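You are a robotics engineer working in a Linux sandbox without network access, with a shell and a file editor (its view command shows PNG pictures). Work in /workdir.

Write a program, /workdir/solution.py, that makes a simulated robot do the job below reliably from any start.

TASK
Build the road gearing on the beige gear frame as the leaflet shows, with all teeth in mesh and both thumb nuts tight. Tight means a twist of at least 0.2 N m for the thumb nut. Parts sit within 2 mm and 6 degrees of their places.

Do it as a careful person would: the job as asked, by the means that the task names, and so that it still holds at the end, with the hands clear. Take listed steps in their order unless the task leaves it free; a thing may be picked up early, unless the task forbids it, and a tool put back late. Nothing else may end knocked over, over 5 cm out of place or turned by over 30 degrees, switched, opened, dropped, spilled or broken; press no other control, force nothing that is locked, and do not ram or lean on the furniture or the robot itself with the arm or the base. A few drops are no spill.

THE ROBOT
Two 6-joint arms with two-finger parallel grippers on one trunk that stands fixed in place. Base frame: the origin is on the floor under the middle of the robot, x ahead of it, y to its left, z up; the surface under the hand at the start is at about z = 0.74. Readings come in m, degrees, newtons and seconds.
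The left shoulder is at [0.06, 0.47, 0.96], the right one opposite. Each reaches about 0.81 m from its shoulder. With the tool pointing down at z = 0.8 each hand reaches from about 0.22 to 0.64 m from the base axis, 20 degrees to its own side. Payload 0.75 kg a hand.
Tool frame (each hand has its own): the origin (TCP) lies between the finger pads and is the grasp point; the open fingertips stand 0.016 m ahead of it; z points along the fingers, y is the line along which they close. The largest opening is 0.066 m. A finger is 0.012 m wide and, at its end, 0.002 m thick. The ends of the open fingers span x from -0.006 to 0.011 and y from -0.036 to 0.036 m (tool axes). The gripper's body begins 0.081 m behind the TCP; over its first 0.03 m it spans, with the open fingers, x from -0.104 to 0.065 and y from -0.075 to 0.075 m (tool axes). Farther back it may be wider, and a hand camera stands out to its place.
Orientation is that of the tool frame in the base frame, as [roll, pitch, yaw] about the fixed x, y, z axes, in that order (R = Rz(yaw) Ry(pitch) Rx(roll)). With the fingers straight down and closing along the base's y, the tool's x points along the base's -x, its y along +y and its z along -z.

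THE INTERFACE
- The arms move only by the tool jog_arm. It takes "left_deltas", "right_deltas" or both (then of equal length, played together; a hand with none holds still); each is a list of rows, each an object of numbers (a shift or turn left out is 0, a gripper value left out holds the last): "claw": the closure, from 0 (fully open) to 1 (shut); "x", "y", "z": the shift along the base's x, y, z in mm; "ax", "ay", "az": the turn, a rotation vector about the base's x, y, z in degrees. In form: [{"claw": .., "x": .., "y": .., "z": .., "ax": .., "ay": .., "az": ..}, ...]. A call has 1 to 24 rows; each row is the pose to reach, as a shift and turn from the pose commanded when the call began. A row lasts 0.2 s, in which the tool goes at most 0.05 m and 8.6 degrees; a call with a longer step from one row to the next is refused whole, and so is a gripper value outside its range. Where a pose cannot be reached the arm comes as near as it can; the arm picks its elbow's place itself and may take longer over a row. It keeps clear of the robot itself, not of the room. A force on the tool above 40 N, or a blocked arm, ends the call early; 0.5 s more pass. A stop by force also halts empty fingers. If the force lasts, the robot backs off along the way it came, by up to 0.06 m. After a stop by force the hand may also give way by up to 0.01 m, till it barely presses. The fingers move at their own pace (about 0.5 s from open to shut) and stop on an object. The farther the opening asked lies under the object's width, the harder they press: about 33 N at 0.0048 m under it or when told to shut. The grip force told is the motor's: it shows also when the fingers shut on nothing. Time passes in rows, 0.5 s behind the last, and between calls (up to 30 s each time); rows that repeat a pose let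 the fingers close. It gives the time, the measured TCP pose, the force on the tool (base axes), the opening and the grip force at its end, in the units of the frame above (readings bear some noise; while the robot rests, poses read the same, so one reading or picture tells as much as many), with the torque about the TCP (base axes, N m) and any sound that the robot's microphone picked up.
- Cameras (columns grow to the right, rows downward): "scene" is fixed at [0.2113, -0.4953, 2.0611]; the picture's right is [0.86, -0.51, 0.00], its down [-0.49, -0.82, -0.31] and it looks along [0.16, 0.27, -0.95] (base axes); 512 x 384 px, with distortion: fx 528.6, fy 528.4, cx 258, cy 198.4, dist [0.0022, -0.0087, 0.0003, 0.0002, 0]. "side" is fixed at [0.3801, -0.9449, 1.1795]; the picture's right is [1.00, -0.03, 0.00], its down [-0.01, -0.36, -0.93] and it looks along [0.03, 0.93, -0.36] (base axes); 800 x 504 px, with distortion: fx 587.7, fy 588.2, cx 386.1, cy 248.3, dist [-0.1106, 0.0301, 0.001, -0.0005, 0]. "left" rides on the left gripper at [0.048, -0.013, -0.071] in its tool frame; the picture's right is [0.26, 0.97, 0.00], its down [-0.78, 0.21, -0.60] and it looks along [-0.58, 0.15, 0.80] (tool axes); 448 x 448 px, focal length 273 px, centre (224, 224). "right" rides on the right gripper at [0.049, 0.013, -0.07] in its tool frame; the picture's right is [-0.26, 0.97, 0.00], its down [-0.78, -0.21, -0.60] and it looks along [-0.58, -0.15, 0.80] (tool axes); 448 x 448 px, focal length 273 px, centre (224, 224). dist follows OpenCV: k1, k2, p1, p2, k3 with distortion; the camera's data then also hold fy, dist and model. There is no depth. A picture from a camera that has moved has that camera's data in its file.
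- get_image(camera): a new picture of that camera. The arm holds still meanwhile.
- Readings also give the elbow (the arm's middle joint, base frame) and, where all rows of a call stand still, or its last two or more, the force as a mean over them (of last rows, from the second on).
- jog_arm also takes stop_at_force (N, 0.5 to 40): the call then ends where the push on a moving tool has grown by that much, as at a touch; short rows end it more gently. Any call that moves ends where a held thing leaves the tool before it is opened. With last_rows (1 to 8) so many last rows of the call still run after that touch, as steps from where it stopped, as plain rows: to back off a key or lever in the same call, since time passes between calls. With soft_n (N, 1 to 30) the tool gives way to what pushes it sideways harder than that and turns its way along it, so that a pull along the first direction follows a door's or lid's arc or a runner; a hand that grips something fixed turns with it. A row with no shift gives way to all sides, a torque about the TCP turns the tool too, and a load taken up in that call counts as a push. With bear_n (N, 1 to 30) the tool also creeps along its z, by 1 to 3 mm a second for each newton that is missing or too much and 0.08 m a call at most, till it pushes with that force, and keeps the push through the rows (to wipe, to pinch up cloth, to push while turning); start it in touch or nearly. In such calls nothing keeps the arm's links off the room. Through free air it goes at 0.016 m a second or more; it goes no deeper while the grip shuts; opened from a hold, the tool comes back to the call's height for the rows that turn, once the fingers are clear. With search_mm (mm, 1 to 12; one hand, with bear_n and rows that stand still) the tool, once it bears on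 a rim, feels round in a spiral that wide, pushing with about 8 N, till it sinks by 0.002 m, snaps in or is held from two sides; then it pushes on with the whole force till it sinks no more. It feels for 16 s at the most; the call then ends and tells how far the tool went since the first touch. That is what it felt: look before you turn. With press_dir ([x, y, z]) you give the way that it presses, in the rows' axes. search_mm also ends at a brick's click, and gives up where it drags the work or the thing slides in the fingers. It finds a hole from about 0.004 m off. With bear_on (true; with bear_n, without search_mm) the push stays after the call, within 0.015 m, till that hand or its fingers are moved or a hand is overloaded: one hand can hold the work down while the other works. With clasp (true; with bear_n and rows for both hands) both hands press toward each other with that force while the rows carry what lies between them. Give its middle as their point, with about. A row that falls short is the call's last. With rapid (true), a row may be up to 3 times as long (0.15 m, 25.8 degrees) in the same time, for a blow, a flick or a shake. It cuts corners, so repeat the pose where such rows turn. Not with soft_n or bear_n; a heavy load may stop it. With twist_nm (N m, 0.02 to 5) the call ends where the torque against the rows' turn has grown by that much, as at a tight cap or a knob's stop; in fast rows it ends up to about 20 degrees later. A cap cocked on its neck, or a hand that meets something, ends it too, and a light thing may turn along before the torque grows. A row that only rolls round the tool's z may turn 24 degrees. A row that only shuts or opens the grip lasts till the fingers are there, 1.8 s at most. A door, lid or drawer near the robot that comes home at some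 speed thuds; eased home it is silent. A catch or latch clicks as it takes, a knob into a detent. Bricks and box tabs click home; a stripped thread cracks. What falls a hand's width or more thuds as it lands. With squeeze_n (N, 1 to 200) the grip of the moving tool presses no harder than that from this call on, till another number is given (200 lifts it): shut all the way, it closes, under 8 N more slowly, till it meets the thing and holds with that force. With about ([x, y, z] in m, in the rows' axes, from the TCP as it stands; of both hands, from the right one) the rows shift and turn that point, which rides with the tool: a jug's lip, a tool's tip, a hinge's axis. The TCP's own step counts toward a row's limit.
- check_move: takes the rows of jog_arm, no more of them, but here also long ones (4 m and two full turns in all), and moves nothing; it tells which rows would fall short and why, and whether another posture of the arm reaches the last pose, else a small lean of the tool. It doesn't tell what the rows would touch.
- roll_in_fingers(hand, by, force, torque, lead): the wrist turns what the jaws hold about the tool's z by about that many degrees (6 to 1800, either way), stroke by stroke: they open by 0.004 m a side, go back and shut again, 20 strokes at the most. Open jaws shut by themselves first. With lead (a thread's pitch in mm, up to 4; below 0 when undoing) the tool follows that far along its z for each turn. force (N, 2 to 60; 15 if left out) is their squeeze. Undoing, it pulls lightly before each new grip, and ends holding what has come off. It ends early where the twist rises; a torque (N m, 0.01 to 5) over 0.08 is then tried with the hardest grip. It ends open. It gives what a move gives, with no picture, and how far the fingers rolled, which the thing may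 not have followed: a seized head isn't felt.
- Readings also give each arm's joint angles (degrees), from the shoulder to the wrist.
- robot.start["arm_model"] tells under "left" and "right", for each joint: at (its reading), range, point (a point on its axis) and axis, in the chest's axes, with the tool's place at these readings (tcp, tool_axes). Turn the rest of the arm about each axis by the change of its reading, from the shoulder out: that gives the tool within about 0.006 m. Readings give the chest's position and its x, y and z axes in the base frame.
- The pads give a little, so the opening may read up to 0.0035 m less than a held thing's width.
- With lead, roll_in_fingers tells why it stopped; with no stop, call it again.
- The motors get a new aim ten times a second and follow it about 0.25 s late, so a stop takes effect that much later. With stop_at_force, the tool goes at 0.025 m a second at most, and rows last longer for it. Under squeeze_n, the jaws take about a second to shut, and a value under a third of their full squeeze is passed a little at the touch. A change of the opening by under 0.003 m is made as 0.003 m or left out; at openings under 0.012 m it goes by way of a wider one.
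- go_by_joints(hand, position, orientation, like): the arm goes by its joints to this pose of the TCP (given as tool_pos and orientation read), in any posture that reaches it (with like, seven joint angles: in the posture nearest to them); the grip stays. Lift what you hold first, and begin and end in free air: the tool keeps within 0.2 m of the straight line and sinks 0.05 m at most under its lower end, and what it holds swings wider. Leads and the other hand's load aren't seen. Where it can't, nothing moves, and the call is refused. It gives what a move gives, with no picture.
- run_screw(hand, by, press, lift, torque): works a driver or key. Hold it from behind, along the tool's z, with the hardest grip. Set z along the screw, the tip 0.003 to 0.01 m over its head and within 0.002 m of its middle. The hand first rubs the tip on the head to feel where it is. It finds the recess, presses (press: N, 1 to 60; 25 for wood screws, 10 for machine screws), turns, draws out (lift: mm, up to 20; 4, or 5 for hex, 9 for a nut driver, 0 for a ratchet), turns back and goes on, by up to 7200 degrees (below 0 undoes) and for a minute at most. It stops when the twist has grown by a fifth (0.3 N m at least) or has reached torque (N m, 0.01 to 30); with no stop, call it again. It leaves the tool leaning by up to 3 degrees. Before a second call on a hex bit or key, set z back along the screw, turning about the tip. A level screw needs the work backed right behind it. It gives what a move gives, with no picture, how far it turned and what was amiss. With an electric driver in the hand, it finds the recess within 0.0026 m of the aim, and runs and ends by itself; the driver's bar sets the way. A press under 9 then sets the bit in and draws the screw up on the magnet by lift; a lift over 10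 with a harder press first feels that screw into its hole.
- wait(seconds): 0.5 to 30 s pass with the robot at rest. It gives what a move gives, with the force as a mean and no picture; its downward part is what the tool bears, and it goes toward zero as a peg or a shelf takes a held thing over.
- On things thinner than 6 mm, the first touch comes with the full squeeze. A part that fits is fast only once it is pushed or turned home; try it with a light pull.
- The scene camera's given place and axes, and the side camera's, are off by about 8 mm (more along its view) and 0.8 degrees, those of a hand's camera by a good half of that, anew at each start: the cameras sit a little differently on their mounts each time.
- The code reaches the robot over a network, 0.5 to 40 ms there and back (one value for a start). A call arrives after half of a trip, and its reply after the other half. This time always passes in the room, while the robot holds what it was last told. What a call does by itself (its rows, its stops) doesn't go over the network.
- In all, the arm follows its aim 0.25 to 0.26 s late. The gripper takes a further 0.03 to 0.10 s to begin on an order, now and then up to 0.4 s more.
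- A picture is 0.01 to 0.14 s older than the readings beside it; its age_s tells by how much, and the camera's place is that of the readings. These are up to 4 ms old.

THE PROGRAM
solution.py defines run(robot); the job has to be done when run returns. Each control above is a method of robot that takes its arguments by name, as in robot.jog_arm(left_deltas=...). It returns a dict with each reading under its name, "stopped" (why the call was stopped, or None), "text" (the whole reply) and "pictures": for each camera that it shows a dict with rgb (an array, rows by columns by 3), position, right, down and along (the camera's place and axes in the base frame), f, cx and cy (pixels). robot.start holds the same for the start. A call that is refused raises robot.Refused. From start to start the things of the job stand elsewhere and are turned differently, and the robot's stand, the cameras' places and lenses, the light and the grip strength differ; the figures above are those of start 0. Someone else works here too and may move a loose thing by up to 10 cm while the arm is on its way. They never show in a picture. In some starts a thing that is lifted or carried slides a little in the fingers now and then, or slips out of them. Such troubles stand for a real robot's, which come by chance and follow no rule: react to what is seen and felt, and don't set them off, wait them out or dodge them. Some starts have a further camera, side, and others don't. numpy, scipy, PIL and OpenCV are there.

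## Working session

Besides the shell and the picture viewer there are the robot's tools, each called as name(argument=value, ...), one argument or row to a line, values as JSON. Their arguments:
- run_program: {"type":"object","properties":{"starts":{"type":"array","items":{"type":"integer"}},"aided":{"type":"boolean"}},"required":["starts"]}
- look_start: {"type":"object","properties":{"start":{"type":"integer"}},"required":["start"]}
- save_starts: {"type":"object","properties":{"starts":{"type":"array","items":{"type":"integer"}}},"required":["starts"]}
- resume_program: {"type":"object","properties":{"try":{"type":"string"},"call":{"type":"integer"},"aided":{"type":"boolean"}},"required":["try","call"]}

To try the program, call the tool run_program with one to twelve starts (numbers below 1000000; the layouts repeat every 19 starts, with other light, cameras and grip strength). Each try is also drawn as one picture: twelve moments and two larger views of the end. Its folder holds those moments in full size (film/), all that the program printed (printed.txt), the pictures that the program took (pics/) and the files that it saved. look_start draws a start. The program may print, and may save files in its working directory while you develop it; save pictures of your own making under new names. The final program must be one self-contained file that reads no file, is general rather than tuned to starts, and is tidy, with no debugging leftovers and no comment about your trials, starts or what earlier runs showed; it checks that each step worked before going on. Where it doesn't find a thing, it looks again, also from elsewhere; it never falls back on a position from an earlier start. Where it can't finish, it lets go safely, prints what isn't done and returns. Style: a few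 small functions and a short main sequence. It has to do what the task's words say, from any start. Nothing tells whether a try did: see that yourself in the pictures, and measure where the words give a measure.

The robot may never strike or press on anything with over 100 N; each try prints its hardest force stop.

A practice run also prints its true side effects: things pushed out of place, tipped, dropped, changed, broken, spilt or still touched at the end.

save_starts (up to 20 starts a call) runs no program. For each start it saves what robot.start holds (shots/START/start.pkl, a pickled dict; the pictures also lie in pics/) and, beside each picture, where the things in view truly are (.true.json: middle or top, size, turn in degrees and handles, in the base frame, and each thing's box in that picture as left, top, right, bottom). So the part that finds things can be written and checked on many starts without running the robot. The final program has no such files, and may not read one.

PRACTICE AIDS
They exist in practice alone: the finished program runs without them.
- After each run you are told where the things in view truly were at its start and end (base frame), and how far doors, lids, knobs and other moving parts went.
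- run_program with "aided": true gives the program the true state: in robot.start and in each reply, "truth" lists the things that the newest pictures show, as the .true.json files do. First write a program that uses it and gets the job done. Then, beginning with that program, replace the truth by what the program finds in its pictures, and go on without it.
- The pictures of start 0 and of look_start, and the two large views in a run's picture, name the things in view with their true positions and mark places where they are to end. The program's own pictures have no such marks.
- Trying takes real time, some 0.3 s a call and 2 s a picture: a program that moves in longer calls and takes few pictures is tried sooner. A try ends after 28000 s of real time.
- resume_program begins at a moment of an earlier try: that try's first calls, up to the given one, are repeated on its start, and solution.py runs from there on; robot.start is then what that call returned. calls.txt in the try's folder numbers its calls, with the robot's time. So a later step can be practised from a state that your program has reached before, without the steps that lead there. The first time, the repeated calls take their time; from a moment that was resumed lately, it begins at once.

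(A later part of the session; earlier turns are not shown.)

```bash
cd /workdir; cat src/d_*.py src/e_*.py
```

```text
# ---------------------------------------------------------------- the arms

JOINTS = [0, 1, 3, 4, 5, 6]
OPEN_GAP = 66.1
SLACK, MOUNTING = six(0.5, 0.17), six(4.5, 0.45)
FRICTION = np.array([0.3, 0.24, 0.26, 0.15, 0.15, 0.25])
# Mass (kg), first joint behind which it lies, and the two points of the chain that it lies between.
LINKS = ((0.8, 1, 2), (0.35, 2, 3), (0.5, 3, 4), (0.6, 4, 6))


class Arm:
    """One arm: its readings, a model of where its hand truly is, and its moves."""

    def __init__(self, robot, belief, side):
        self.robot, self.belief, self.side = robot, belief, side
        self.outward = 1 if side == "left" else -1
        model = robot.start["arm_model"][side]
        chest = 1000 * np.array(robot.start["chest position"])
        self.zero, self.limits = (np.radians(model[key])[JOINTS] for key in ("at", "range"))
        self.points = chest + 1000 * np.array(model["point"])[JOINTS]
        self.axes = np.array([axis / norm(axis) for axis in np.array(model["axis"])[JOINTS]])
        self.end = pose(chest + 1000 * np.array(model["tcp"]),
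                        Rotation.from_matrix(np.transpose(model["tool_axes"])).as_matrix())
        self.shoulder = pose(self.points[1])
        self.offsets, self.sags = belief.add(np.full(6, 2.2 * DEG)), belief.add(np.full(6, 0.15 * DEG))
        self.base, self.slack = belief.add(six(3, 0.7)), belief.add(SLACK)
        self.slots = np.r_[self.offsets, self.sags, self.base, self.slack]
        self.q = self.zero
        self.read(robot.start)
        picture = robot.start["pictures"][side]
        axes = Rotation.from_matrix(np.c_[picture["right"], picture["down"], picture["along"]]).as_matrix()
        self.lens, self.fingers = Thing(belief, "camera", None, self), Thing(belief, "fingers", None, self)
        self.mount = inv(self.chain(self.q)[0]) @ pose(1000 * picture["position"], axes)
        self.lens.set(self.mount, MOUNTING, self)
        self.command, self.held, self.grip, self.calibrated = self.chain(self.q)[0], None, None, False

    def read(self, reply):
        """Takes in a reply. The model's slack is forgotten as far as the arm has moved."""
        before = self.q
        turn = Rotation.from_euler("xyz", reply[self.side + "_orientation"], degrees=True).as_matrix()
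        told = pose(1000 * np.array(reply[self.side + "_tool_pos"]), turn)
        self.q = self.solve(told, np.radians(reply[self.side + "_joint angles"])[JOINTS])[0]
        self.load = self.weight(self.q)
        self.gap = 1000 * reply[self.side + "_finger_gap"]
        self.reply = reply
        kept = 0.98 * np.exp(-abs(self.q - before).max() / (25 * DEG))
        self.belief.mean[self.slack] *= kept
        self.belief.rewrite(self.slack, kept * np.eye(len(self.belief.mean))[self.slack], SLACK * np.sqrt(1 - kept ** 2))

    def chain(self, q):
        """The tool's pose as the motors tell it, with the joints' axes and points on them."""
        T, axes, points = np.eye(4), [], []
        for axis, point, angle in zip(self.axes, self.points, q - self.zero):
            axes.append(T[:3, :3] @ axis)
            points.append(carry(T, point))
            turn = rotation(axis * angle)
            T = T @ pose(point - turn @ point, turn)
        return T @ self.end, np.array(axes), np.array(points)

    def solve(self, goal, q):
        """The joint angles near q for a pose as the motors tell it, and whether they reach it."""
        for _ in range(30):
            T, axes, points = self.chain(q)
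            miss = difference(goal, T) / [200, 200, 200, 1, 1, 1]
            if norm(miss) < 1e-5:
                return q, True
            slope = np.c_[np.cross(axes, T[:3, 3] - points) / 200, axes].T
            change = np.linalg.solve(slope.T @ slope + 1e-4 * np.eye(6), slope.T @ miss)
            q = q + change * min(1, 0.4 / abs(change).max())
        return q, False

    def weight(self, q):
        """The torque (N m) that the arm's own weight puts on each joint."""
        T, axes, points = self.chain(q)
        points = np.vstack([points, T[:3, 3]])
        torques = np.zeros(6)
        for mass, first, last in LINKS:
            count = first + 1 if last < 6 else 6
            levers = (points[first] + points[last]) / 2 - points[:count]
            torques[:count] += (axes[:count] * np.cross(levers, -UP)).sum(1) * mass * 0.00981
        return torques

    def tool(self, q=None):
        """Where the tool truly is, now or at these readings."""
        q, load = (self.q, self.load) if q is None else (q, self.weight(q))
        error = self.belief.mean
        bent = self.chain(q + error[self.offsets] + error[self.sags] * load)[0]
        return self.shoulder @ step(error[self.base]) @ inv(self.shoulder) @ bent @ step(error[self.slack])

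    pose = property(tool)

    def joints(self, goal, near=None):
        """The readings at which the tool truly has this pose; None if it is not well within reach."""
        error = self.belief.mean
        if near is None:
            away = goal[:3, 3] - self.points[1]
            near = np.array([-self.outward * np.arctan2(away[1], away[0]), 0.4, 1.4, 0, 0.9, 0])
        goal = self.shoulder @ inv(step(error[self.base])) @ inv(self.shoulder) @ goal @ inv(step(error[self.slack]))
        q, reached = self.solve(goal, near)
        q = q - error[self.offsets] - error[self.sags] * self.weight(q)
        return q if reached and self.margin(q) > 0 else None

    def reach(self, goal, near=None):
        """The readings for a pose that has to be reached."""
        q = self.joints(goal, near)
        if q is None:
            raise Trouble(f"the {self.side} arm cannot reach where it has to")
        return q

    def margin(self, q):
        """How far the joints are from their ends, from a straight elbow and from a straight wrist."""
        return min((q - self.limits[:, 0]).min() - DEG, (self.limits[:, 1] - q).min() - DEG, q[2] - 10 * DEG, q[4] - 8 * DEG)

    def call(self, control, **arguments):
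        try:
            self.read(getattr(self.robot, control)(**arguments))
        except self.robot.Refused as refusal:
            raise Trouble(f"the {self.side} arm refused a move: {refusal}") from refusal

    def jog(self, commands, claw=None, **options):
        """Commands these poses, as the motors tell them, one to a row unless they lie too far apart."""
        commands = [between for pair in zip([self.command, *commands], commands) for between in straight(*pair, 48, 8.3 * DEG)]
        for first in range(0, len(commands), 24):
            rows = []
            for command in commands[first:first + 24]:
                change = np.round(difference(command, self.command) / six(1, 1), 4)
                rows.append(dict(zip(("x", "y", "z", "ax", "ay", "az"), change.tolist())))
                if claw is not None:
                    rows[-1]["claw"] = claw
            self.call("jog_arm", **{self.side + "_deltas": rows}, **options)
            self.command = command
            if self.reply["stopped"]:
                self.command = self.chain(self.q)[0]
                raise Trouble(f"the {self.side} arm was stopped: {self.reply['stopped']}")

    def lead(self, q, way):
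        """How far each joint's aim must lead it, against weight and friction, to turn it this way."""
        load = self.weight(q)
        return (np.clip(way / (0.2 * DEG), -1, 1) * (FRICTION + 0.075 * abs(load)) - 0.175 * load) * DEG

    def follow(self, path, pace=35, **options):
        """Moves through these readings, by at most pace mm to a row."""
        commands = []
        for start, end in zip([self.q, *path], path):
            first, last = (q + self.lead(q, end - start) for q in (start, end))
            between = [self.chain(q)[0] for q in np.linspace(first, last, 6)]
            steps = np.array([difference(a, b) for a, b in zip(between, between[1:])])
            length = 5 * max(norm(steps[:, :3], axis=1).max(), 300 * norm(steps[:, 3:], axis=1).max())
            commands += [self.chain(q)[0] for q in np.linspace(first, last, int(length / pace) + 2)[bool(commands):]]
        self.jog(commands, **options)

    def move(self, goal, pace=20, **options):
        """Takes the tool to this pose along a straight line."""
        path = [self.q]
        for between in straight(self.pose, goal, 25, 10 * DEG):
            path.append(self.reach(between, path[-1]))
        self.follow(path[1:], pace, **options)

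    def settle(self, goal, within, tries=4):
        """Comes down to this pose from above and aside, so that each joint turns one way, till it is that near."""
        aside, bias = 26 * UP + 11 * heading(bearing(self, goal[:3, 3]) + np.pi / 2), np.zeros(3)
        for _ in range(tries):
            self.follow([self.reach(shifted(goal, aside)), self.reach(shifted(goal, bias))], 9)
            miss = goal[:3, 3] - self.tool()[:3, 3]
            if norm(miss * (1, 1, 0.4)) < within:
                break
            bias += 0.5 * miss

    def sync(self):
        """Gives the present command anew as an absolute one."""
        aim = self.solve(self.command, self.q)[0]
        self.call("go_by_joints", hand=self.side, position=(self.command[:3, 3] / 1000).tolist(),
                  orientation=Rotation.from_matrix(self.command[:3, :3]).as_euler("xyz", degrees=True).tolist(),
                  like=np.degrees(np.insert(aim, 2, 0)).tolist())

    def open(self, gap=OPEN_GAP, **options):
        self.jog([self.command], claw=float(np.clip(1 - gap / OPEN_GAP, 0, 1)), **options)
# ---------------------------------------------------------------- the scene camera

GRID_X, GRID_Y = np.meshgrid(np.arange(180, 900, 2.0), np.arange(-640, 640, 2.0), indexing="ij")
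# Brightness, warmth and greenness against the table's: the least and the most of each.
COLOURS = {
    "table": ((-9, -9, -0.06), (9, 0.09, 0.06)),
    "beige": ((0.1, 0.3, 0.01), (9, 0.65, 0.13)),
    "copper": ((-9, 0.45, -0.12), (9, 9, 0.08)),
    "brass": ((-9, 0.28, 0.05), (9, 9, 9)),
    "silver": ((-0.25, 0.1, -0.06), (9, 0.33, 0.06)),
    "black": ((-9, 0.1, -0.06), (-0.2, 0.33, 0.06)),
    "red": ((-9, 0.5, -9), (9, 9, -0.16)),
}
# Colour, height of what shows it, half sizes, and the turns to try, in degrees.
LOOKS = {
    "frame": ("beige", PLATE, (54, 124), range(-12, 13)),
    "bridge bar": ("red", 8, (11, 92), range(-90, 90, 2)),
    "final wheel": ("black", 10, (43,), (0,)),
    "double gear": ("silver", 10, (35,), (0,)),
    "idler gear": ("brass", 12, (26,), (0,)),
    "crank pinion": ("copper", 16, (19,), (0,)),
    "shaft spacer": ("silver", 12, (11,), (0,)),
    "thumb nut": ("brass", 12, (14,), (0,)),
}


def top_view(picture, height):
    """The tones of a fixed camera's picture, as seen from above at a height over the table."""
    points = np.stack([GRID_X, GRID_Y, np.full_like(GRID_X, TABLE + height)], -1) / 1000 - picture["position"]
    x, y = (points @ picture[axis] / (points @ picture["along"]) for axis in ("right", "down"))
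    k1, k2 = picture.get("dist", (0, 0))[:2]
    stretch = picture["f"] * (1 + k1 * (x * x + y * y) + k2 * (x * x + y * y) ** 2)
    columns, rows = (np.float32(value * stretch + picture[key] - 0.5) for value, key in ((x, "cx"), (y, "cy")))
    rgb = cv2.remap(np.float32(picture["rgb"]), columns, rows, cv2.INTER_LINEAR, borderValue=(np.nan,) * 3)
    red, green, blue = np.moveaxis(np.log(rgb + 8), -1, 0)
    tone = np.stack([(red + green + blue) / 3, red - blue, green - (red + blue) / 2], -1)
    return tone - np.nanmedian(tone[(abs(GRID_X - 430) < 150) & (abs(GRID_Y - 100) < 300)], axis=0)


def coloured(tones, colour):
    low, high = COLOURS[colour]
    return np.float32(((tones > low) & (tones < high)).all(-1))


def newly_covered(tones, earlier, colour):
    """Where something, best of this colour, has come to lie since an earlier view; shadows count little."""
    changed = norm((tones - earlier) * (0.2, 1, 1.5), axis=-1) > 0.13
    return np.float32(changed * (1 - coloured(tones, "table")) * (0.7 + 0.3 * coloured(tones, colour)))


def footprint(x, y, sizes, yaw):
    """How far points lie outside a disc (one size) or a turned rectangle (two)."""
    if len(sizes) == 1:
        return np.hypot(x, y) - sizes[0]
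    cos, sin = np.cos(yaw), np.sin(yaw)
    return np.maximum(abs(x * cos + y * sin) - sizes[0], abs(y * cos - x * sin) - sizes[1])


def best_patch(mask, ground, sizes, turns, bonus):
    """Score, place and turn of the patch of this size in a mask that stands out best on the ground."""
    reach = 2 * round(norm(sizes) / 2) + 16
    x, y = np.mgrid[-reach:reach + 1:2, -reach:reach + 1:2]
    best = (-9, None, None)
    for yaw in np.multiply(turns, DEG):
        outside = footprint(x, y, sizes, yaw)
        inside, around = (np.float32(zone / zone.sum()) for zone in (outside < 0, (outside > 2) & (outside < 12)))
        score = cv2.filter2D(mask, -1, inside - around) + bonus
        score += 0.5 * (cv2.filter2D(ground, -1, around) - 1)
        if score.max() > best[0]:
            peak = score > score.max() - 0.01
            peak &= np.hypot(GRID_X - GRID_X.flat[score.argmax()], GRID_Y - GRID_Y.flat[score.argmax()]) < 8
            best = (score.max(), np.array([GRID_X[peak].mean(), GRID_Y[peak].mean()]), yaw)
    return best


def leaflet_foot(table, frame):
    """Middle and turn of the leaflet's lower edge, the straight end of the bare table behind the frame."""
    covered = cv2.morphologyEx(np.uint8((table == 0) & (GRID_X > frame[0] + 58)), cv2.MORPH_OPEN, np.ones((17, 17)))
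    x, y = GRID_X[covered.argmax(0), 0], GRID_Y[0]
    near = (x > frame[0] + 62) & (abs(y - frame[1]) < 400)
    best = (60, frame + (60, 0), 0.0)
    for yaw in np.arange(-35, 36) * DEG:
        across = x * np.cos(yaw) + y * np.sin(yaw)
        for on_line in (abs(across - across[near, None]) < 4)[::5] & near:
            if on_line.sum() > best[0]:
                best = (on_line.sum(), np.array([np.median(x[on_line]), np.median(y[on_line])]), yaw)
    return best[1:]
```

```bash
cd /workdir; cat src/f_*.py src/g_*.py
```

```text
# ---------------------------------------------------------------- the hand cameras

# How well a pose in the camera's axes fits the picture, from 0 to 1, and the terms of its cost.
Fit = namedtuple("Fit", "merit seen weight pull")


class View:
    """A hand camera's picture, made ready for fitting edges to it."""

    def __init__(self, arm):
        picture = arm.robot.get_image(camera=arm.side)["pictures"][arm.side]
        self.arm, self.focal = arm, picture["f"]
        self.centre = np.array([picture["cx"], picture["cy"]]) - 0.5
        self.image = cv2.GaussianBlur(np.float32(picture["rgb"]), (0, 0), 0.6)
        self.size = np.array(self.image.shape[1::-1])
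        bright = 16 * np.sqrt(self.image + 8)
        gx, gy = cv2.Sobel(bright, -1, 1, 0, scale=1 / 8), cv2.Sobel(bright, -1, 0, 1, scale=1 / 8)
        xx, xy, yy = (cv2.GaussianBlur(part.sum(2), (0, 0), 0.8) for part in (gx * gx, gx * gy, gy * gy))
        self.edginess = [np.float32(np.maximum(((xx - yy) * np.cos(2 * angle) + 2 * xy * np.sin(2 * angle))
                                               / (xx + yy + 30), 0) ** 2) for angle in np.arange(12) * np.pi / 12]
        self.widened = {}

    def seen(self, thing):
        """A thing's pose in the camera's axes."""
        return inv(self.arm.lens.pose) @ thing.pose

    def slots(self, thing):
        """The unknowns that this pose depends on."""
        return np.union1d(self.arm.lens.slots, thing.slots)

    def doubt(self, thing):
        """The spread of that pose."""
        slope = thing.belief.slope(lambda: self.seen(thing), self.slots(thing))
        return slope @ thing.belief.spread @ slope.T + np.diag(six(0.02, 0.005) ** 2)

    def pixels(self, points):
        return points[..., :2] / np.maximum(points[..., 2:], 3) * self.focal + self.centre

    def project(self, seen, edges):
        """Pixels of the edges, and their normals there, for one pose or many in the camera's axes."""
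        turn = np.swapaxes(seen[..., :3, :3], -1, -2)
        points = edges[:, :3] @ turn + seen[..., None, :3, 3]
        at = self.pixels(points)
        along = self.pixels(points + 0.1 * edges[:, 3:] @ turn) - at
        return at, along[..., ::-1] * [-1, 1] / (norm(along, axis=-1, keepdims=True) + 1e-9)

    def clear(self, with_fingers):
        """Marks the pixels that can be used: all but the rim and, if asked, what the fingers hide."""
        mask = np.zeros(self.image.shape[:2], np.uint8)
        for side in (1, -1) if with_fingers else ():
            corners = self.pixels(carry(inv(self.arm.lens.local), finger_corners(self.arm.gap, side)))
            cv2.fillConvexPoly(mask, cv2.convexHull(np.int32(corners)), 1)
        mask[[0, -1]] = mask[:, [0, -1]] = 1
        self.usable = cv2.dilate(mask, np.ones((7, 7))) == 0

    def cells(self, at):
        column, row = np.moveaxis(np.int32(np.clip(at + 0.5, 0, self.size - 1)), -1, 0)
        return row, column

    def agreement(self, seen, edges, width):
        """For each pose, how well edges of the right direction lie within this many pixels."""
        if width not in self.widened:
            disc = cv2.getStructuringElement(cv2.MORPH_ELLIPSE, (2 * (width // 2) + 1,) * 2)
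            self.widened[width] = np.array([cv2.GaussianBlur(cv2.dilate(layer, disc), (0, 0), width / 2)
                                            for layer in self.edginess])
        at, normals = self.project(seen, edges)
        layers = np.int32(np.round(np.arctan2(normals[..., 1], normals[..., 0]) * 12 / np.pi)) % 12
        cells = self.cells(at)
        return ((self.widened[width][(layers, *cells)] - 0.25) * self.usable[cells]).mean(-1)

    def offsets(self, at, normals, reach):
        """How far along each normal the picture's likeliest edge lies, and how clear it is."""
        shifts = np.arange(-reach - 1.5, reach + 1.6, 0.5)
        profile = 0
        for aside in (-1, 0, 1):
            grid = np.float32((at + aside * normals[:, ::-1] * [-1, 1])[:, None] + shifts[:, None] * normals[:, None])
            profile += cv2.remap(self.image, grid, None, cv2.INTER_LINEAR, borderMode=cv2.BORDER_REPLICATE) / 3
        slope = norm(profile[:, 2:] - profile[:, :-2], axis=2)
        before, here, after, shifts = slope[:, :-2], slope[:, 1:-1], slope[:, 2:], shifts[2:-2]
        merit = np.sqrt(here) * np.exp(-(shifts / reach) ** 2) * (here >= before) * (here > after)
        peak = (np.arange(len(at)), merit.argmax(1))
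        fine = (before - after)[peak] / ((before + after - 2 * here)[peak] - 1e-6) / 4
        return shifts[peak[1]] + np.clip(fine, -0.5, 0.5), np.clip((here[peak] - 3) / 8, 0, 1) * (merit[peak] > 0)

    def slopes(self, seen, edges):
        """How each edge moves along its normal with a small step of the thing."""
        at, normals = self.project(seen, edges)
        return np.stack([((self.pixels(carry(seen @ step(nudge), edges[:, :3])) - at) * normals).sum(1) / 1e-4
                         for nudge in 1e-4 * np.eye(6)], 1)


def open_edges(view, thing, seen, others):
    """The edges of a thing at this pose that neither it nor another thing hides from the camera."""
    eye = inv(seen)[:3, 3]
    edges = thing.shape.edges(eye)
    edges = edges[carry(seen, edges[:, :3])[:, 2] > 15]
    for shape, into in others:
        points = carry(into, edges[:, :3])
        rays = carry(into, eye) - points
        edges = edges[~np.any([solid.hides(points, rays) for solid in shape.solids], axis=0)]
    return edges


def distinct(steps, metric):
    """The steps that lie farther than 1 from all those kept before them."""
    kept = steps[:1]
    for candidate in steps[1:]:
        if ((kept - candidate) @ metric * (kept - candidate)).sum(1).min() > 1:
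            kept = np.vstack([kept, candidate])
    return kept


def search(view, start, edges, spread):
    """The poses, within the spread of the expected one, whose edges agree best with the picture."""
    random = np.random.default_rng(0)
    edges = edges[random.permutation(len(edges))[:250]]
    inside = view.usable[view.cells(view.project(start, edges)[0])]
    slopes = view.slopes(start, edges[inside] if inside.sum() > 10 else edges)
    stiffness, precision = slopes.T @ slopes / len(slopes), inv(spread)
    steps, width = np.zeros((1, 6)), 2 * spread
    for pixels in (8, 4, 2):
        cells = np.sqrt(np.linalg.det(np.eye(6) + width @ stiffness / pixels ** 2))
        count = int(np.clip(60 * cells, 300, 4000))
        steps = np.vstack([steps, steps[random.integers(len(steps), size=count)]
                           + random.multivariate_normal(np.zeros(6), width, count, method="cholesky")])
        poses = np.tile(np.eye(4), (len(steps), 1, 1))
        poses[:, :3, :3], poses[:, :3, 3] = Rotation.from_rotvec(steps[:, 3:]).as_matrix(), steps[:, :3]
        merit = view.agreement(start @ poses, edges, pixels) - 0.002 * (steps @ precision * steps).sum(1)
        steps = distinct(steps[np.argsort(-merit)[:300]], stiffness / (0.5 * pixels) ** 2)[:12]
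        width = inv(precision + stiffness / (0.7 * pixels) ** 2)
    return [start @ step(guess) for guess in steps[:6]]


def refine(view, thing, seen, start, spread, others):
    """Slides a pose onto the picture's edges; gives its merit, the pose and the fit's cost terms."""
    for reach in (4, 3, 2, 2, 1.5):
        edges = open_edges(view, thing, seen, others)
        edges = edges[view.usable[view.cells(view.project(seen, edges)[0])]]
        if len(edges) < 15:
            return Fit(0, seen, None, None)
        offsets, clear = view.offsets(*view.project(seen, edges), reach)
        weights = clear / (1 + (offsets / (0.35 * reach)) ** 2) * min(1, 50 / len(edges)) / 0.4 ** 2
        slopes = view.slopes(seen, edges)
        weight, pull = slopes.T * weights @ slopes, slopes.T @ (weights * offsets)
        fitted, precision = seen, inv(spread)
        seen = seen @ step(np.linalg.solve(weight + precision, pull - precision @ as_six(inv(start) @ seen)))
    return Fit(np.mean(clear * np.exp(-(offsets / 0.8) ** 2)), fitted, weight, pull)


def match(view, thing, things, start, spread):
    """The best fit of a thing to the view, within the spread of a pose in the camera's axes."""
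    place = view.arm.lens.pose @ start
    others = [(other.shape, np.eye(4) if other is thing else inv(other.pose) @ place) for other in things]
    view.clear(thing is not view.arm.fingers)
    edges = open_edges(view, thing, start, others)
    if view.usable[view.cells(view.project(start, edges)[0])].sum() < 15:
        return Fit(0, start, None, None)
    guesses = search(view, start, edges, spread)
    fits = [refine(view, thing, guess, start, spread, others) for guess in guesses]
    if thing.shape.period and spread[5, 5] > (3 * DEG) ** 2:
        turned = best_fit(fits).seen @ np.array([upright(0, yaw) for yaw in np.linspace(-0.5, 0.5, 150) * thing.shape.period])
        guesses = turned[np.argsort(-view.agreement(turned, edges, 1))[:12:3]]
        fits += [refine(view, thing, guess, start, spread, others) for guess in guesses]
    return best_fit(fits)


def best_fit(fits):
    return max(fits, key=lambda fit: fit.merit)


def track(view, thing, things, least=0.42):
    """Finds a thing in the view, where it is expected, and takes the fit into the belief."""
    fit = match(view, thing, things, view.seen(thing), view.doubt(thing))
    if fit.merit >= least:
        thing.belief.update(lambda: view.seen(thing), view.slots(thing), *fit[1:])
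    return fit.merit >= least


# ---------------------------------------------------------------- the bench

BAR_REST = Shape([], [Box((-23, -76, 0), (23, 76, 5))] + [Box((-23, y - 6, 0), (23, y + 6, 18)) for y in (-58, 58)])
GEARING = Shape([], [Box((-45, -126, 0), (45, 101, 53)), Box((-14, -95, 0), (14, 95, 92))])
LEAFLET = Shape([], [Box((0, -250, -20), (200, 250, 310))])
STAND = Shape([], [Box((-400, -900, -100), (195, 900, 115))])
FLOOR = Shape([], [Box((-900, -1500, -50), (1500, 1500, 0))])


def finger_points(gap):
    """Points on the fingers, in the tool's axes."""
    points = []
    for side in (1, -1):
        corner = finger_corners(gap, side).reshape(3, 4, 3)
        corner = np.concatenate([corner, (corner + corner[:, [2, 0, 3, 1]]) / 2], 1)
        points += [*np.linspace(corner[0], corner[1], 10), *np.linspace(corner[1], corner[2], 4)]
    return np.vstack(points)


def lattice(*ticks):
    return np.stack(np.meshgrid(*ticks), -1).reshape(-1, 3)


def hand_points(arm):
    """Points on the near end of the gripper, on its motor and on the camera, in the tool's axes."""
    return np.vstack([lattice((-30, 0, 30), np.linspace(-75, 75, 16), -81), lattice((-106, -70), (-25, 0, 25), (-81, -120)),
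                      carry(arm.mount, lattice((-12, 0, 12), (-12, 0, 12), (1, -22)))])


class Bench:
    """The robot and all that it knows of the things before it."""

    def __init__(self, robot):
        self.robot, self.belief = robot, Belief()
        self.arms = [Arm(robot, self.belief, side) for side in ("left", "right")]
        self.working = self.arms[0]
        self.scene = self.belief.add([15, 15, DEG, 0.012])
        self.things = [Thing(self.belief, name, SHAPES[name]) for name in [*LOOKS, "thumb nut"]]
        self.frame, self.bar, self.bar_on_rest = *self.things[:2], True
        self.picture = self.earlier = self.bonus = self.frame_patch = None
        self.fixtures = {"table": (FLOOR, upright(TABLE * UP)), "stand": (STAND, upright(TABLE * UP))}

    def named(self, name, state):
        return [thing for thing in self.things if (thing.name, thing.state) == (name, state)]

    def known(self):
        return [thing for thing in self.things if thing.state != "unseen"]

    def from_scene(self, place, yaw, height=0.0):
        """The pose for a place that the scene camera gives, and how it depends on that camera's errors."""
        x, y = place - (450, 0)
        mixture = np.array([[1, 0, -y, x], [0, 1, x, y], [0, 0, 1, 0]])
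        error = mixture @ self.belief.mean[self.scene]
        found = upright(np.r_[place - error[:2], TABLE + height], yaw - error[2])
        slope = np.zeros((6, len(self.belief.mean)))
        slope[:2, self.scene], slope[5, self.scene] = -found[:2, :2].T @ mixture[:2], -mixture[2]
        return found, slope

    def survey(self):
        """Finds the frame, once, and the loose parts on the table in a picture of the scene camera."""
        self.picture = self.robot.get_image(camera="scene")["pictures"]["scene"]
        self.bonus = np.zeros_like(GRID_X)
        if self.frame.state == "unseen" and not self.spot(self.frame, self.bonus):
            return
        x, y = GRID_X - self.frame_patch[0], GRID_Y - self.frame_patch[1]
        self.bonus = -np.maximum(np.hypot(x, y) - 450, 0) / 150
        for thing in self.things:
            if thing.state in ("unseen", "lying"):
                self.spot(thing, self.bonus - 9 * (footprint(x, y, LOOKS["frame"][2], 0) < 0))

    def spot(self, thing, bonus, earlier=None):
        """Looks for a thing in the last survey, by its colour or by what has changed since an earlier picture."""
        colour, height, sizes, turns = LOOKS[thing.name]
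        height += 18 * (thing is self.bar and self.bar_on_rest)
        tones = top_view(self.picture, height)
        if earlier is None:
            score, place, yaw = best_patch(coloured(tones, colour), coloured(tones, "table"), sizes, turns, bonus)
        else:
            mask = newly_covered(tones, top_view(earlier, height), colour)
            score, place, yaw = best_patch(mask, 1 - mask, sizes, turns, bonus + 0.25)
        thing.state = "lying" if score > 0.42 else "unseen"
        if thing.state == "lying":
            self.note(thing, place, yaw)
            self.bonus[footprint(GRID_X - place[0], GRID_Y - place[1], sizes, yaw) < 4] = -9
        return score > 0.42

    def note(self, thing, place, yaw):
        """Takes in where the scene camera shows a thing."""
        raised = thing is self.bar and self.bar_on_rest
        found, slope = self.from_scene(place, yaw, 18 * raised)
        if thing is self.frame:
            thing.set(found @ pose((0, 11.85, 0)), six((3, 3, 0.1), (0.02, 0.02, 1)), slope=slope)
            thing.state, self.frame_patch = "fitted", place
            foot = self.from_scene(*leaflet_foot(coloured(top_view(self.picture, 0), "table"), place))[0]
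            self.fixtures["leaflet"] = (LEAFLET, foot @ pose((-4, 0, 0), (0, 20 * DEG, 0)))
        elif thing is self.bar:
            thing.set(found, six((3, 3, 0.4), (0.2, 0.3, 2)), slope=slope)
        else:
            thing.set(found, six((3, 3, 0.3), (0.3, 0.3, 1 + thing.shape.period / DEG / 2)), slope=slope)
        if raised:
            self.fixtures["rest"] = (BAR_REST, shifted(found, -18 * UP))

    def obstacles(self, but=()):
        """The shapes that stand in the room, each with the way from the room into its own axes."""
        standing = [(thing.shape, thing.pose) for thing in self.known() if thing.state != "held" and thing not in but]
        standing += [fixture for name, fixture in self.fixtures.items() if name not in but]
        return [(shape, inv(place)) for shape, place in standing]

    def look(self, arm, *wanted):
        """Fits these things to a new picture of the arm's camera; tells whether each was found."""
        view = View(arm)
        return [track(view, thing, self.known()) for thing in wanted]


def clearance(points, obstacles):
    """The least distance of these points from the obstacles."""
    return min(solid.distance(local).min() for shape, into in obstacles
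               for local in [carry(into, points)] for solid in shape.solids)
```

```bash
cd /workdir; cat src/h_*.py src/i_*.py src/j_*.py
```

```text
# ---------------------------------------------------------------- getting about

def moving_points(arm):
    """Points on the hand and on what it holds, in the tool's axes."""
    held = [carry(arm.held.local, arm.held.shape.hull())] if arm.held else []
    return np.vstack([finger_points(arm.gap), hand_points(arm), *held])


def travel(bench, arm, goal):
    """Goes to these readings by the joints, as high as it takes to keep clear of everything."""
    points, obstacles = moving_points(arm), bench.obstacles()

    def room(q):
        return clearance(carry(arm.tool(q), points), obstacles)
    needed, best = min(30, 0.8 * room(arm.q), 0.8 * room(goal)), (-np.inf, None)
    for first, second in sorted(np.ndindex(5, 5), key=sum):
        corners = [q - [0, 6 * DEG * lift, 0, 0, 0, 0] for q, lift in ((arm.q, first), (goal, second))]
        least = min(room(q) - min(30, needed + 100 * min(share, 1 - share))
                    for share, q in zip(np.linspace(0, 1, 25), np.linspace(*corners, 25)))
        if least > best[0]:
            best = (least, corners[not first:1 + bool(second)])
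        if least >= 0:
            break
    arm.follow(best[1] + [goal])


def convey(bench, arm, goal):
    """Carries the held part level to this pose of the tool, no higher than it takes to keep clear of everything."""
    points, obstacles = moving_points(arm), bench.obstacles()

    def room(tool):
        return clearance(carry(tool, points), obstacles)
    way, path = straight(arm.pose, goal, 20, 7 * DEG), [arm.q]
    needed = min(20, 0.8 * room(arm.pose), 0.8 * room(goal))
    rises = [next((rise for rise in range(0, 150, 5) if room(shifted(tool, rise * UP)) >= needed), 150) for tool in way]
    for index, tool in enumerate(way):
        path.append(arm.joints(shifted(tool, max(rises[max(index - 1, 0):index + 2]) * UP), path[-1]))
        if path[-1] is None:
            return travel(bench, arm, arm.reach(goal))
    return arm.follow(path[1:] + [arm.reach(goal, path[-1])], 40)


def bearing(arm, point):
    """The azimuth of a point as seen from the arm's shoulder."""
    away = point - arm.shoulder[:3, 3]
    return np.arctan2(away[1], away[0])


def park(bench, arm):
    """Takes the arm out to its side, where it hides nothing from the scene camera."""
    azimuth = 35 * DEG * arm.outward
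    goal = arm.joints(leaning(arm.shoulder[:3, 3] + 260 * heading(azimuth) + 70 * UP, azimuth, 0))
    if abs(goal - arm.q).max() > 8 * DEG:
        travel(bench, arm, goal)
        arm.sync()


def go_to_view(bench, arm, point, distance, swing=0, tilt=0, ray=30, room=25):
    """Puts the camera at about this distance from a point, which then lies on the ray (degrees off the fingers)."""
    points, obstacles = moving_points(arm), bench.obstacles()
    toward = np.array([-np.sin(ray * DEG), 0.1 * arm.outward, np.cos(ray * DEG)])
    for more, farther in sorted(np.ndindex(6, 5), key=sum):
        tool = leaning(point, bearing(arm, point) + swing * DEG, (tilt + 7 * more) * DEG)
        tool = tool @ pose(-arm.lens.local[:3, 3] - (distance + 25 * farther) * toward)
        q = arm.joints(tool)
        if q is not None and arm.margin(q) > 3 * DEG and clearance(carry(tool, points), obstacles) > room:
            travel(bench, arm, q)
            return True
    return False


def find_camera(arm):
    """Learns where the camera sits from its views of the fingers at three openings; tells whether these agree."""
    arm.lens.set(arm.mount, MOUNTING, arm)
    for gap in (40, 53, OPEN_GAP):
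        arm.open(gap)
        arm.fingers.shape = finger_shape(arm.gap)
        if not track(View(arm), arm.fingers, [], 0.58):
            return False
    return True


def calibrate(bench, arm):
    """Learns the camera's place on the hand, and then the arm's errors from views of the frame."""
    middle, placed, fits = carry(bench.frame.pose, 40 * UP), False, 0
    for distance, swing, tilt, ray in 2 * ((280, 0, 20, 18), (210, -30, 15, 30), (190, 30, 30, 22), (200, 0, 0, 42),
                                           (330, 20, 15, 15), (330, -20, 15, 15), (250, 0, 30, 12)):
        if fits < 4 and go_to_view(bench, arm, middle, distance, swing, tilt, ray, 25 if fits else 60):
            placed = placed or find_camera(arm)
            fits += placed and bench.look(arm, bench.frame)[0]
    if fits < 4:
        raise Trouble(f"the {arm.side} camera does not find the frame or its own fingers")
    arm.calibrated = True


def bring_in(bench, arm):
    """Gets an arm ready to work, with the other one out of its way."""
    for other in bench.arms:
        if other is not arm:
            park(bench, other)
    bench.working = arm
    if not arm.calibrated:
        calibrate(bench, arm)


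# ---------------------------------------------------------------- choosing a grip

# The width that the fingers close on, and how far above the part's underside the fingertips end.
GRIPS = {"crank pinion": (20.8, 18), "idler gear": (20.8, 18), "double gear": (18.5, 28), "shaft spacer": (21.9, 3.5),
         "final wheel": (25.6, 11.5), "bridge bar": (21.9, -4), "thumb nut": (26.5, 3.5)}
PADS = np.array([4, 0, 11.5])
TILTS = np.array([0, 8, 16, 22, 27, 32, 36, 40]) * DEG
TURNS = np.arange(24) * 15 * DEG
# The arm to carry a part with, the tool's pose in the part's axes, the part's poses at both ends,
# and whether it goes only to a free spot for now.
Plan = namedtuple("Plan", "effort arm grip taking putting relay", defaults=[None] * 5)


def holding(thing, tilt):
    """The tool's pose, in a part's axes, that grips it with the fingers tilted this far from its axis."""
    return leaning((GRIPS[thing.name][1] + 4.6 * (abs(np.cos(tilt)) + abs(np.sin(tilt)))) * UP, 0, tilt) @ pose(-PADS)


def lean_of(T):
    return np.arccos(np.clip(T[2, 2], -1, 1))


def grips_on(bench, thing, start):
    """The grips that suit a part that lies at this pose, each with what speaks against it."""
    if thing is bench.bar:
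        raised = (0, 5.5) if start[2, 3] > TABLE + 10 else (5.5,)
        grips = [((along / 25) ** 2 + rise / 4 + 2 * (tilt - 15 * DEG) ** 2, upright((0, along, rise), side) @ holding(thing, tilt))
                 for along, rise, side, tilt in product(range(-36, 37, 12), raised, (-np.pi / 2, np.pi / 2), TILTS)]
    elif lean_of(start) < 40 * DEG:
        grips = [(2 * (tilt - 15 * DEG) ** 2, holding(thing, tilt)) for tilt in TILTS]
    else:
        grips = [(0, holding(thing, tilt)) for tilt in np.arange(-180, 180, 5) * DEG]
    hands = np.vstack([finger_points(GRIPS[thing.name][0] + 11), *map(hand_points, bench.arms)])
    return [(cost, grip) for cost, grip in grips if clearance(carry(grip, hands), [(thing.shape, np.eye(4))]) > 1]


def spun(bench, thing, place):
    """The poses that are as good as this one for a part, each at no cost: a round one may turn about its axis."""
    return [(0, place @ upright(0, turn)) for turn in TURNS[:1 if thing is bench.bar else None]]


def landings(bench, thing, may_lean):
    """Poses on a free spot of the table, with their costs: upright, or else leaning or on its side."""
    obstacles, hull = bench.obstacles([thing, "table", "stand"]), thing.shape.hull()
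    spots = [np.array([x, y, TABLE]) for x in range(300, 460, 15) for y in range(-150, 160, 15)]
    spot = max(spots, key=lambda at: min(clearance(hull[::3] + at, obstacles), 70) - 0.15 * norm(at[:2] - (370, 0)))
    ends = []
    for lean, cost in ((0, 0), (15, 1), (-15, 1), (30, 3), (-30, 3), (90, 8), (-90, 8))[:7 if may_lean else 1]:
        leant = pose(turn=(0, lean * DEG, 0))
        leant[2, 3] = -carry(leant, hull)[:, 2].min()
        for turn in TURNS:
            end = upright(spot, turn) @ leant
            crowded = 4 * np.exp(-clearance(carry(end, hull), obstacles) / 2.5)
            ends.append((cost + crowded + (thing is bench.bar) * 3 * (1 - np.cos(turn)), end))
    return ends


def effort(arm, tool, gap, obstacles, rise):
    """How awkward it is to bring the hand straight down to this pose; infinite if it cannot be done."""
    if tool[2, 2] > -0.5 or tool[:3, 0] @ heading(bearing(arm, tool[:3, 3])) > 0.3:
        return np.inf
    cost = 0
    for points, spare in ((finger_points(gap), 0), (hand_points(arm), 6)):
        points = carry(tool, points)
        cost += sum(4 * np.exp((spare - clearance(points, [obstacle])) / 2.5) for obstacle in obstacles)
    low = arm.joints(tool) if cost < 50 else None
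    high = None if low is None else arm.joints(shifted(tool, rise * UP), low)
    if high is None:
        return np.inf
    cost += sum(3 * np.exp(-arm.margin(q) / (4 * DEG)) + 3 * np.exp((15 * DEG - q[2]) / (12 * DEG)) for q in (low, high))
    return cost + 0.1 * (low[3] ** 2 + low[5] ** 2)


def easiest(arm, grip, ends, gap, obstacles, rise):
    """The least effort with which the arm can hold a part by this grip at one of these poses, and that pose."""
    return min(((cost + effort(arm, end @ grip, gap, obstacles, rise), end) for cost, end in ends), key=lambda pair: pair[0])


def plan_carry(bench, thing, start, goals, rise):
    """The easiest way to take a part from a pose to one of the goals, which the hand comes down to from this high."""
    obstacles, width, best = bench.obstacles([thing]), GRIPS[thing.name][0], Plan(np.inf)
    for arm, (cost, grip) in product(bench.arms, grips_on(bench, thing, start)):
        first, taking = easiest(arm, grip, spun(bench, thing, start), width + 18, obstacles, 65)
        if cost + first < best.effort:
            second, putting = easiest(arm, grip, goals, width + 11, obstacles, rise)
            best = min(best, Plan(cost + first + second, arm, grip, taking, putting), key=lambda plan: plan.effort)
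    return best


def taking_effort(bench, thing, start, obstacles):
    """Roughly how awkward it is to grip a part at this pose among these obstacles."""
    ends, grips = spun(bench, thing, start), grips_on(bench, thing, start)
    return min(cost + easiest(arm, grip, ends, GRIPS[thing.name][0] + 18, obstacles, 65)[0]
               for arm, (cost, grip) in product(bench.arms, grips[::-1][::len(grips) // 20 + 1]))


def plan_drag(bench, thing):
    """The arm, the pose of its shut fingertips on a part and the shift that draw the part to an easier place."""
    obstacles, around = bench.obstacles([thing]), bench.obstacles([thing, "table"])
    hull = carry(thing.pose, thing.shape.hull())
    top, least = carry(thing.pose, thing.shape.hull()[:, 2].max() * UP), min(3, clearance(hull, around) - 1)
    presses = [(arm, leaning(top, azimuth, tilt) @ pose((-7, 0, -16)))
               for arm, azimuth, tilt in product(bench.arms, np.arange(48) * 7.5 * DEG, [*TILTS, 45 * DEG])]
    presses = sorted(((effort(arm, tool, 0, obstacles, 25), arm, tool) for arm, tool in presses), key=lambda press: press[0])
    ways = [(np.inf, None, None, None)]
    for shift in (length * heading(turn) for length in (40, 80) for turn in TURNS[::2]):
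        if all(clearance(hull + share * shift, around) > least for share in np.linspace(0.1, 1, 8)):
            then = norm(shift) / 100 + taking_effort(bench, thing, shifted(thing.pose, shift), obstacles)
            ways += [(then + max(first, *(effort(arm, shifted(tool, share * shift), 0, obstacles, 25) for share in (0.5, 1))),
                      arm, tool, shift) for first, arm, tool in presses[:20] if first < 25]
    return min(ways, key=lambda way: way[0])


# ---------------------------------------------------------------- finding out how a part lies

def likely_poses(bench, thing):
    """The poses that the scene camera cannot tell from the one that it gave."""
    if thing is bench.bar:
        return [shifted(thing.pose, (z - height(thing)) * UP) @ upright(0, turn) for z in (0, 18) for turn in (0, np.pi)]
    return [thing.pose @ pose((0, 0, 12.9), (np.pi, 0, 0))] if thing.name == "thumb nut" else []


def fallen_turns(bench, thing):
    """Rotations that cover all the ways in which a part may have fallen."""
    if thing is bench.bar:
        return [rotation((yaw_of(thing.pose) + turn) * UP) @ rotation((pitch * DEG, roll * DEG, 0))
                for turn, pitch, roll in product((0, np.pi), range(-24, 25, 8), (-25, 0, 25))]
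    leans = np.arange(0, 91 if thing.name == "shaft spacer" else 181, 18) * DEG
    return [rotation(lean * heading(toward))
            for lean in leans for toward in np.linspace(0, 2 * np.pi, max(1, round(16 * np.sin(lean))), endpoint=False)]


def fallen_poses(bench, thing):
    """A pose for each of these rotations on the scene camera's ray, as low as the things below allow."""
    hull, obstacles = thing.shape.hull(), bench.obstacles([thing])
    middle = hull[:, 2].max() / 2 * UP
    centre = carry(thing.pose, middle)
    ray = 1000 * bench.picture["position"] - centre
    places = centre + np.outer(np.arange(TABLE, TABLE + 120, 2) - centre[2], ray / ray[2])
    poses = []
    for turn in fallen_turns(bench, thing):
        points = (hull - middle) @ turn.T
        place = next((place for place in places if clearance(points + place, obstacles) > -2.5), places[-1])
        poses.append(pose(place, turn) @ pose(-middle))
    return poses


def choose_pose(bench, view, thing, poses, sigmas):
    """Puts a part at the best fit near one of these poses, if that beats its present pose; gives the merit."""
    present = match(view, thing, bench.known(), view.seen(thing), view.doubt(thing))
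    fits = [match(view, thing, bench.known(), inv(view.arm.lens.pose) @ other, np.diag(sigmas ** 2)) for other in poses]
    best = best_fit([present, *fits])
    if best.merit > max(present.merit + 0.04, 0.55):
        thing.set(view.arm.lens.pose @ best.seen, sigmas)
    return best.merit


def inspect(bench, arm, thing, seat):
    """Looks at a loose part from near by, from other sides too if need be, to learn just where and how it lies."""
    bring_in(bench, arm)
    seated, views = over(bench, seat, seat.z, yaw_of(bench.frame.pose)), 0
    on_seat = [seated] if norm((seated - thing.pose)[:2, 3]) < 40 else []
    for distance, swing in ((170, 0), (200, 40), (220, -40), (260, 15)):
        if go_to_view(bench, arm, carry(thing.pose, 10 * UP), distance, swing, 10, 22):
            view = View(arm)
            if views:
                if track(view, thing, bench.known(), 0.5):
                    return
                break
            if choose_pose(bench, view, thing, likely_poses(bench, thing) + on_seat, six((4, 4, 1), (1, 1, 5))) > 0.66:
                track(view, thing, bench.known())
                return
            if choose_pose(bench, view, thing, fallen_poses(bench, thing), six(5, 9)) > 0.55:
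                views += track(view, thing, bench.known())
    raise Trouble(f"the {thing.name} is not where the scene camera showed it")


def confirm(bench, arm, thing):
    """Looks again at a part, which may lean or lie higher than was thought."""
    view = View(arm)
    if not track(view, thing, bench.known(), 0.55):
        bench.belief.loosen(thing.own, six(2, 3))
        if not track(view, thing, bench.known()):
            raise Trouble(f"the {thing.name} is no longer where it was")


# ---------------------------------------------------------------- picking up and letting go

def grips(arm, thing):
    """Whether the fingers stand as far apart as the part is wide."""
    return abs(arm.gap + 1 - GRIPS[thing.name][0]) < 2.5


def grasp(arm, thing, grip):
    """Shuts the fingers on a part, which comes to lie midway between them."""
    arm.open(0)
    if not grips(arm, thing):
        raise Trouble(f"the fingers did not get hold of the {thing.name}")
    thing.hand_to(arm, six((1.2, 1.2, 0.5), 1.5))
    arm.held, arm.grip, thing.state = thing, grip, "held"


def pick(bench, thing, plan):
    """Takes a loose part up, clear of all around it."""
    def tool(rise):
        turn = 0 if thing is bench.bar else yaw_of(inv(thing.pose) @ plan.taking)
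        return shifted(thing.pose @ upright(0, turn) @ plan.grip, rise * UP)
    arm = plan.arm
    bring_in(bench, arm)
    travel(bench, arm, arm.reach(tool(65)))
    arm.open(GRIPS[thing.name][0] + 18)
    for rise in (30, 0):
        confirm(bench, arm, thing)
        arm.move(tool(rise), 10)
    confirm(bench, arm, thing)
    if norm(difference(tool(0), arm.pose)[:3]) > 2:
        arm.move(tool(0))
    grasp(arm, thing, plan.grip)
    bench.look(arm, thing)
    bench.bar_on_rest &= thing is not bench.bar
    lift_clear(bench, arm, 45)


def lift_clear(bench, arm, least):
    """Lifts the held part straight up, at least this far and off any shaft that it is on."""
    hull, frame = carry(arm.held.pose, arm.held.shape.hull()), [(bench.frame.shape, inv(bench.frame.pose))]
    rise = next(rise for rise in range(least, 200, 5) if clearance(hull + rise * UP, frame) > 12)
    arm.move(shifted(arm.pose, rise * UP), 12)


def check_held(bench, arm, slide, *others):
    """Measures anew how the part sits in the fingers, in which it may have slid; tells whether it was seen."""
    thing, view = arm.held, View(arm)
    if not grips(arm, thing):
        raise Trouble(f"the {thing.name} has left the fingers")
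    for amount in (slide, 4 * slide):
        bench.belief.loosen(thing.own, amount * six((1, 0.3, 1), (0.7, 4, 0.7)), inv(thing.local) @ pose(PADS))
        bench.belief.loosen(thing.own, amount * six(0, (0, 0, 2 * bool(thing.shape.period))))
        seen = track(view, thing, bench.known())
        if seen:
            break
    for other in others:
        track(view, other, bench.known())
    return seen


def lower(arm, goal, push=13):
    """Takes the held part down until it stays this far behind the hand's aim; goal gives the pose for a height."""
    aim = height(arm.held)
    while height(arm.held) - aim < push - 2:
        aim = max(min(aim, height(arm.held)) - 5, height(arm.held) - push)
        arm.move(goal(aim), 4)


def height(thing):
    """How high a part's underside is over the table; for a part in the hand, below the pads."""
    along = carry(inv(thing.local), PADS)[1] if thing.state == "held" else 0
    return carry(thing.pose, np.array([0, along, 0]))[2] - TABLE


def let_go(arm):
    """Stops pushing and opens the fingers a little."""
    thing = arm.held
    arm.move(arm.pose)
    thing.hand_to(None, six((0.5, 0.5, 0.7), (1.5, 1.5, 2)))
    arm.held, thing.state = None, "lying"
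    arm.open(GRIPS[thing.name][0] + 11)


def as_held(arm, end):
    """A planned pose of the held part, with the part turned about its axis as it truly is in the fingers."""
    return end @ upright(0, yaw_of(arm.grip @ arm.held.local))


def put_down(bench, arm):
    """Sets the held part on a free spot of the table, as upright as the hand can."""
    def goal(z):
        return shifted(spot, (TABLE + z - spot[2, 3]) * UP) @ inv(thing.local)
    thing = arm.held
    ends = landings(bench, thing, arm.grip[2, 2] > -np.cos(42 * DEG))
    cost, spot = easiest(arm, arm.grip, ends, GRIPS[thing.name][0] + 11, bench.obstacles(), 55)
    if cost == np.inf:
        raise Trouble(f"the {arm.side} arm has nowhere to put the {thing.name}")
    spot = as_held(arm, spot)
    convey(bench, arm, goal(spot[2, 3] - TABLE + 45))
    check_held(bench, arm, 1.5)
    arm.move(goal(spot[2, 3] - TABLE + 6), 10)
    lower(arm, goal, 7)
    let_go(arm)
    arm.move(shifted(arm.pose, 55 * UP), 12)


def drag(bench, thing, arm, tool, shift):
    """Presses the shut fingertips on a part and draws it along the table."""
    bring_in(bench, arm)
    travel(bench, arm, arm.reach(shifted(tool, 25 * UP)))
    on_part = inv(upright(thing.pose[:3, 3])) @ tool
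    confirm(bench, arm, thing)
    arm.open(0)
    tool = upright(thing.pose[:3, 3]) @ on_part
    for step_to in (6 * UP, -7 * UP, shift - 7 * UP, shift + 25 * UP):
        arm.move(shifted(tool, step_to), 6)
    arm.open()
```

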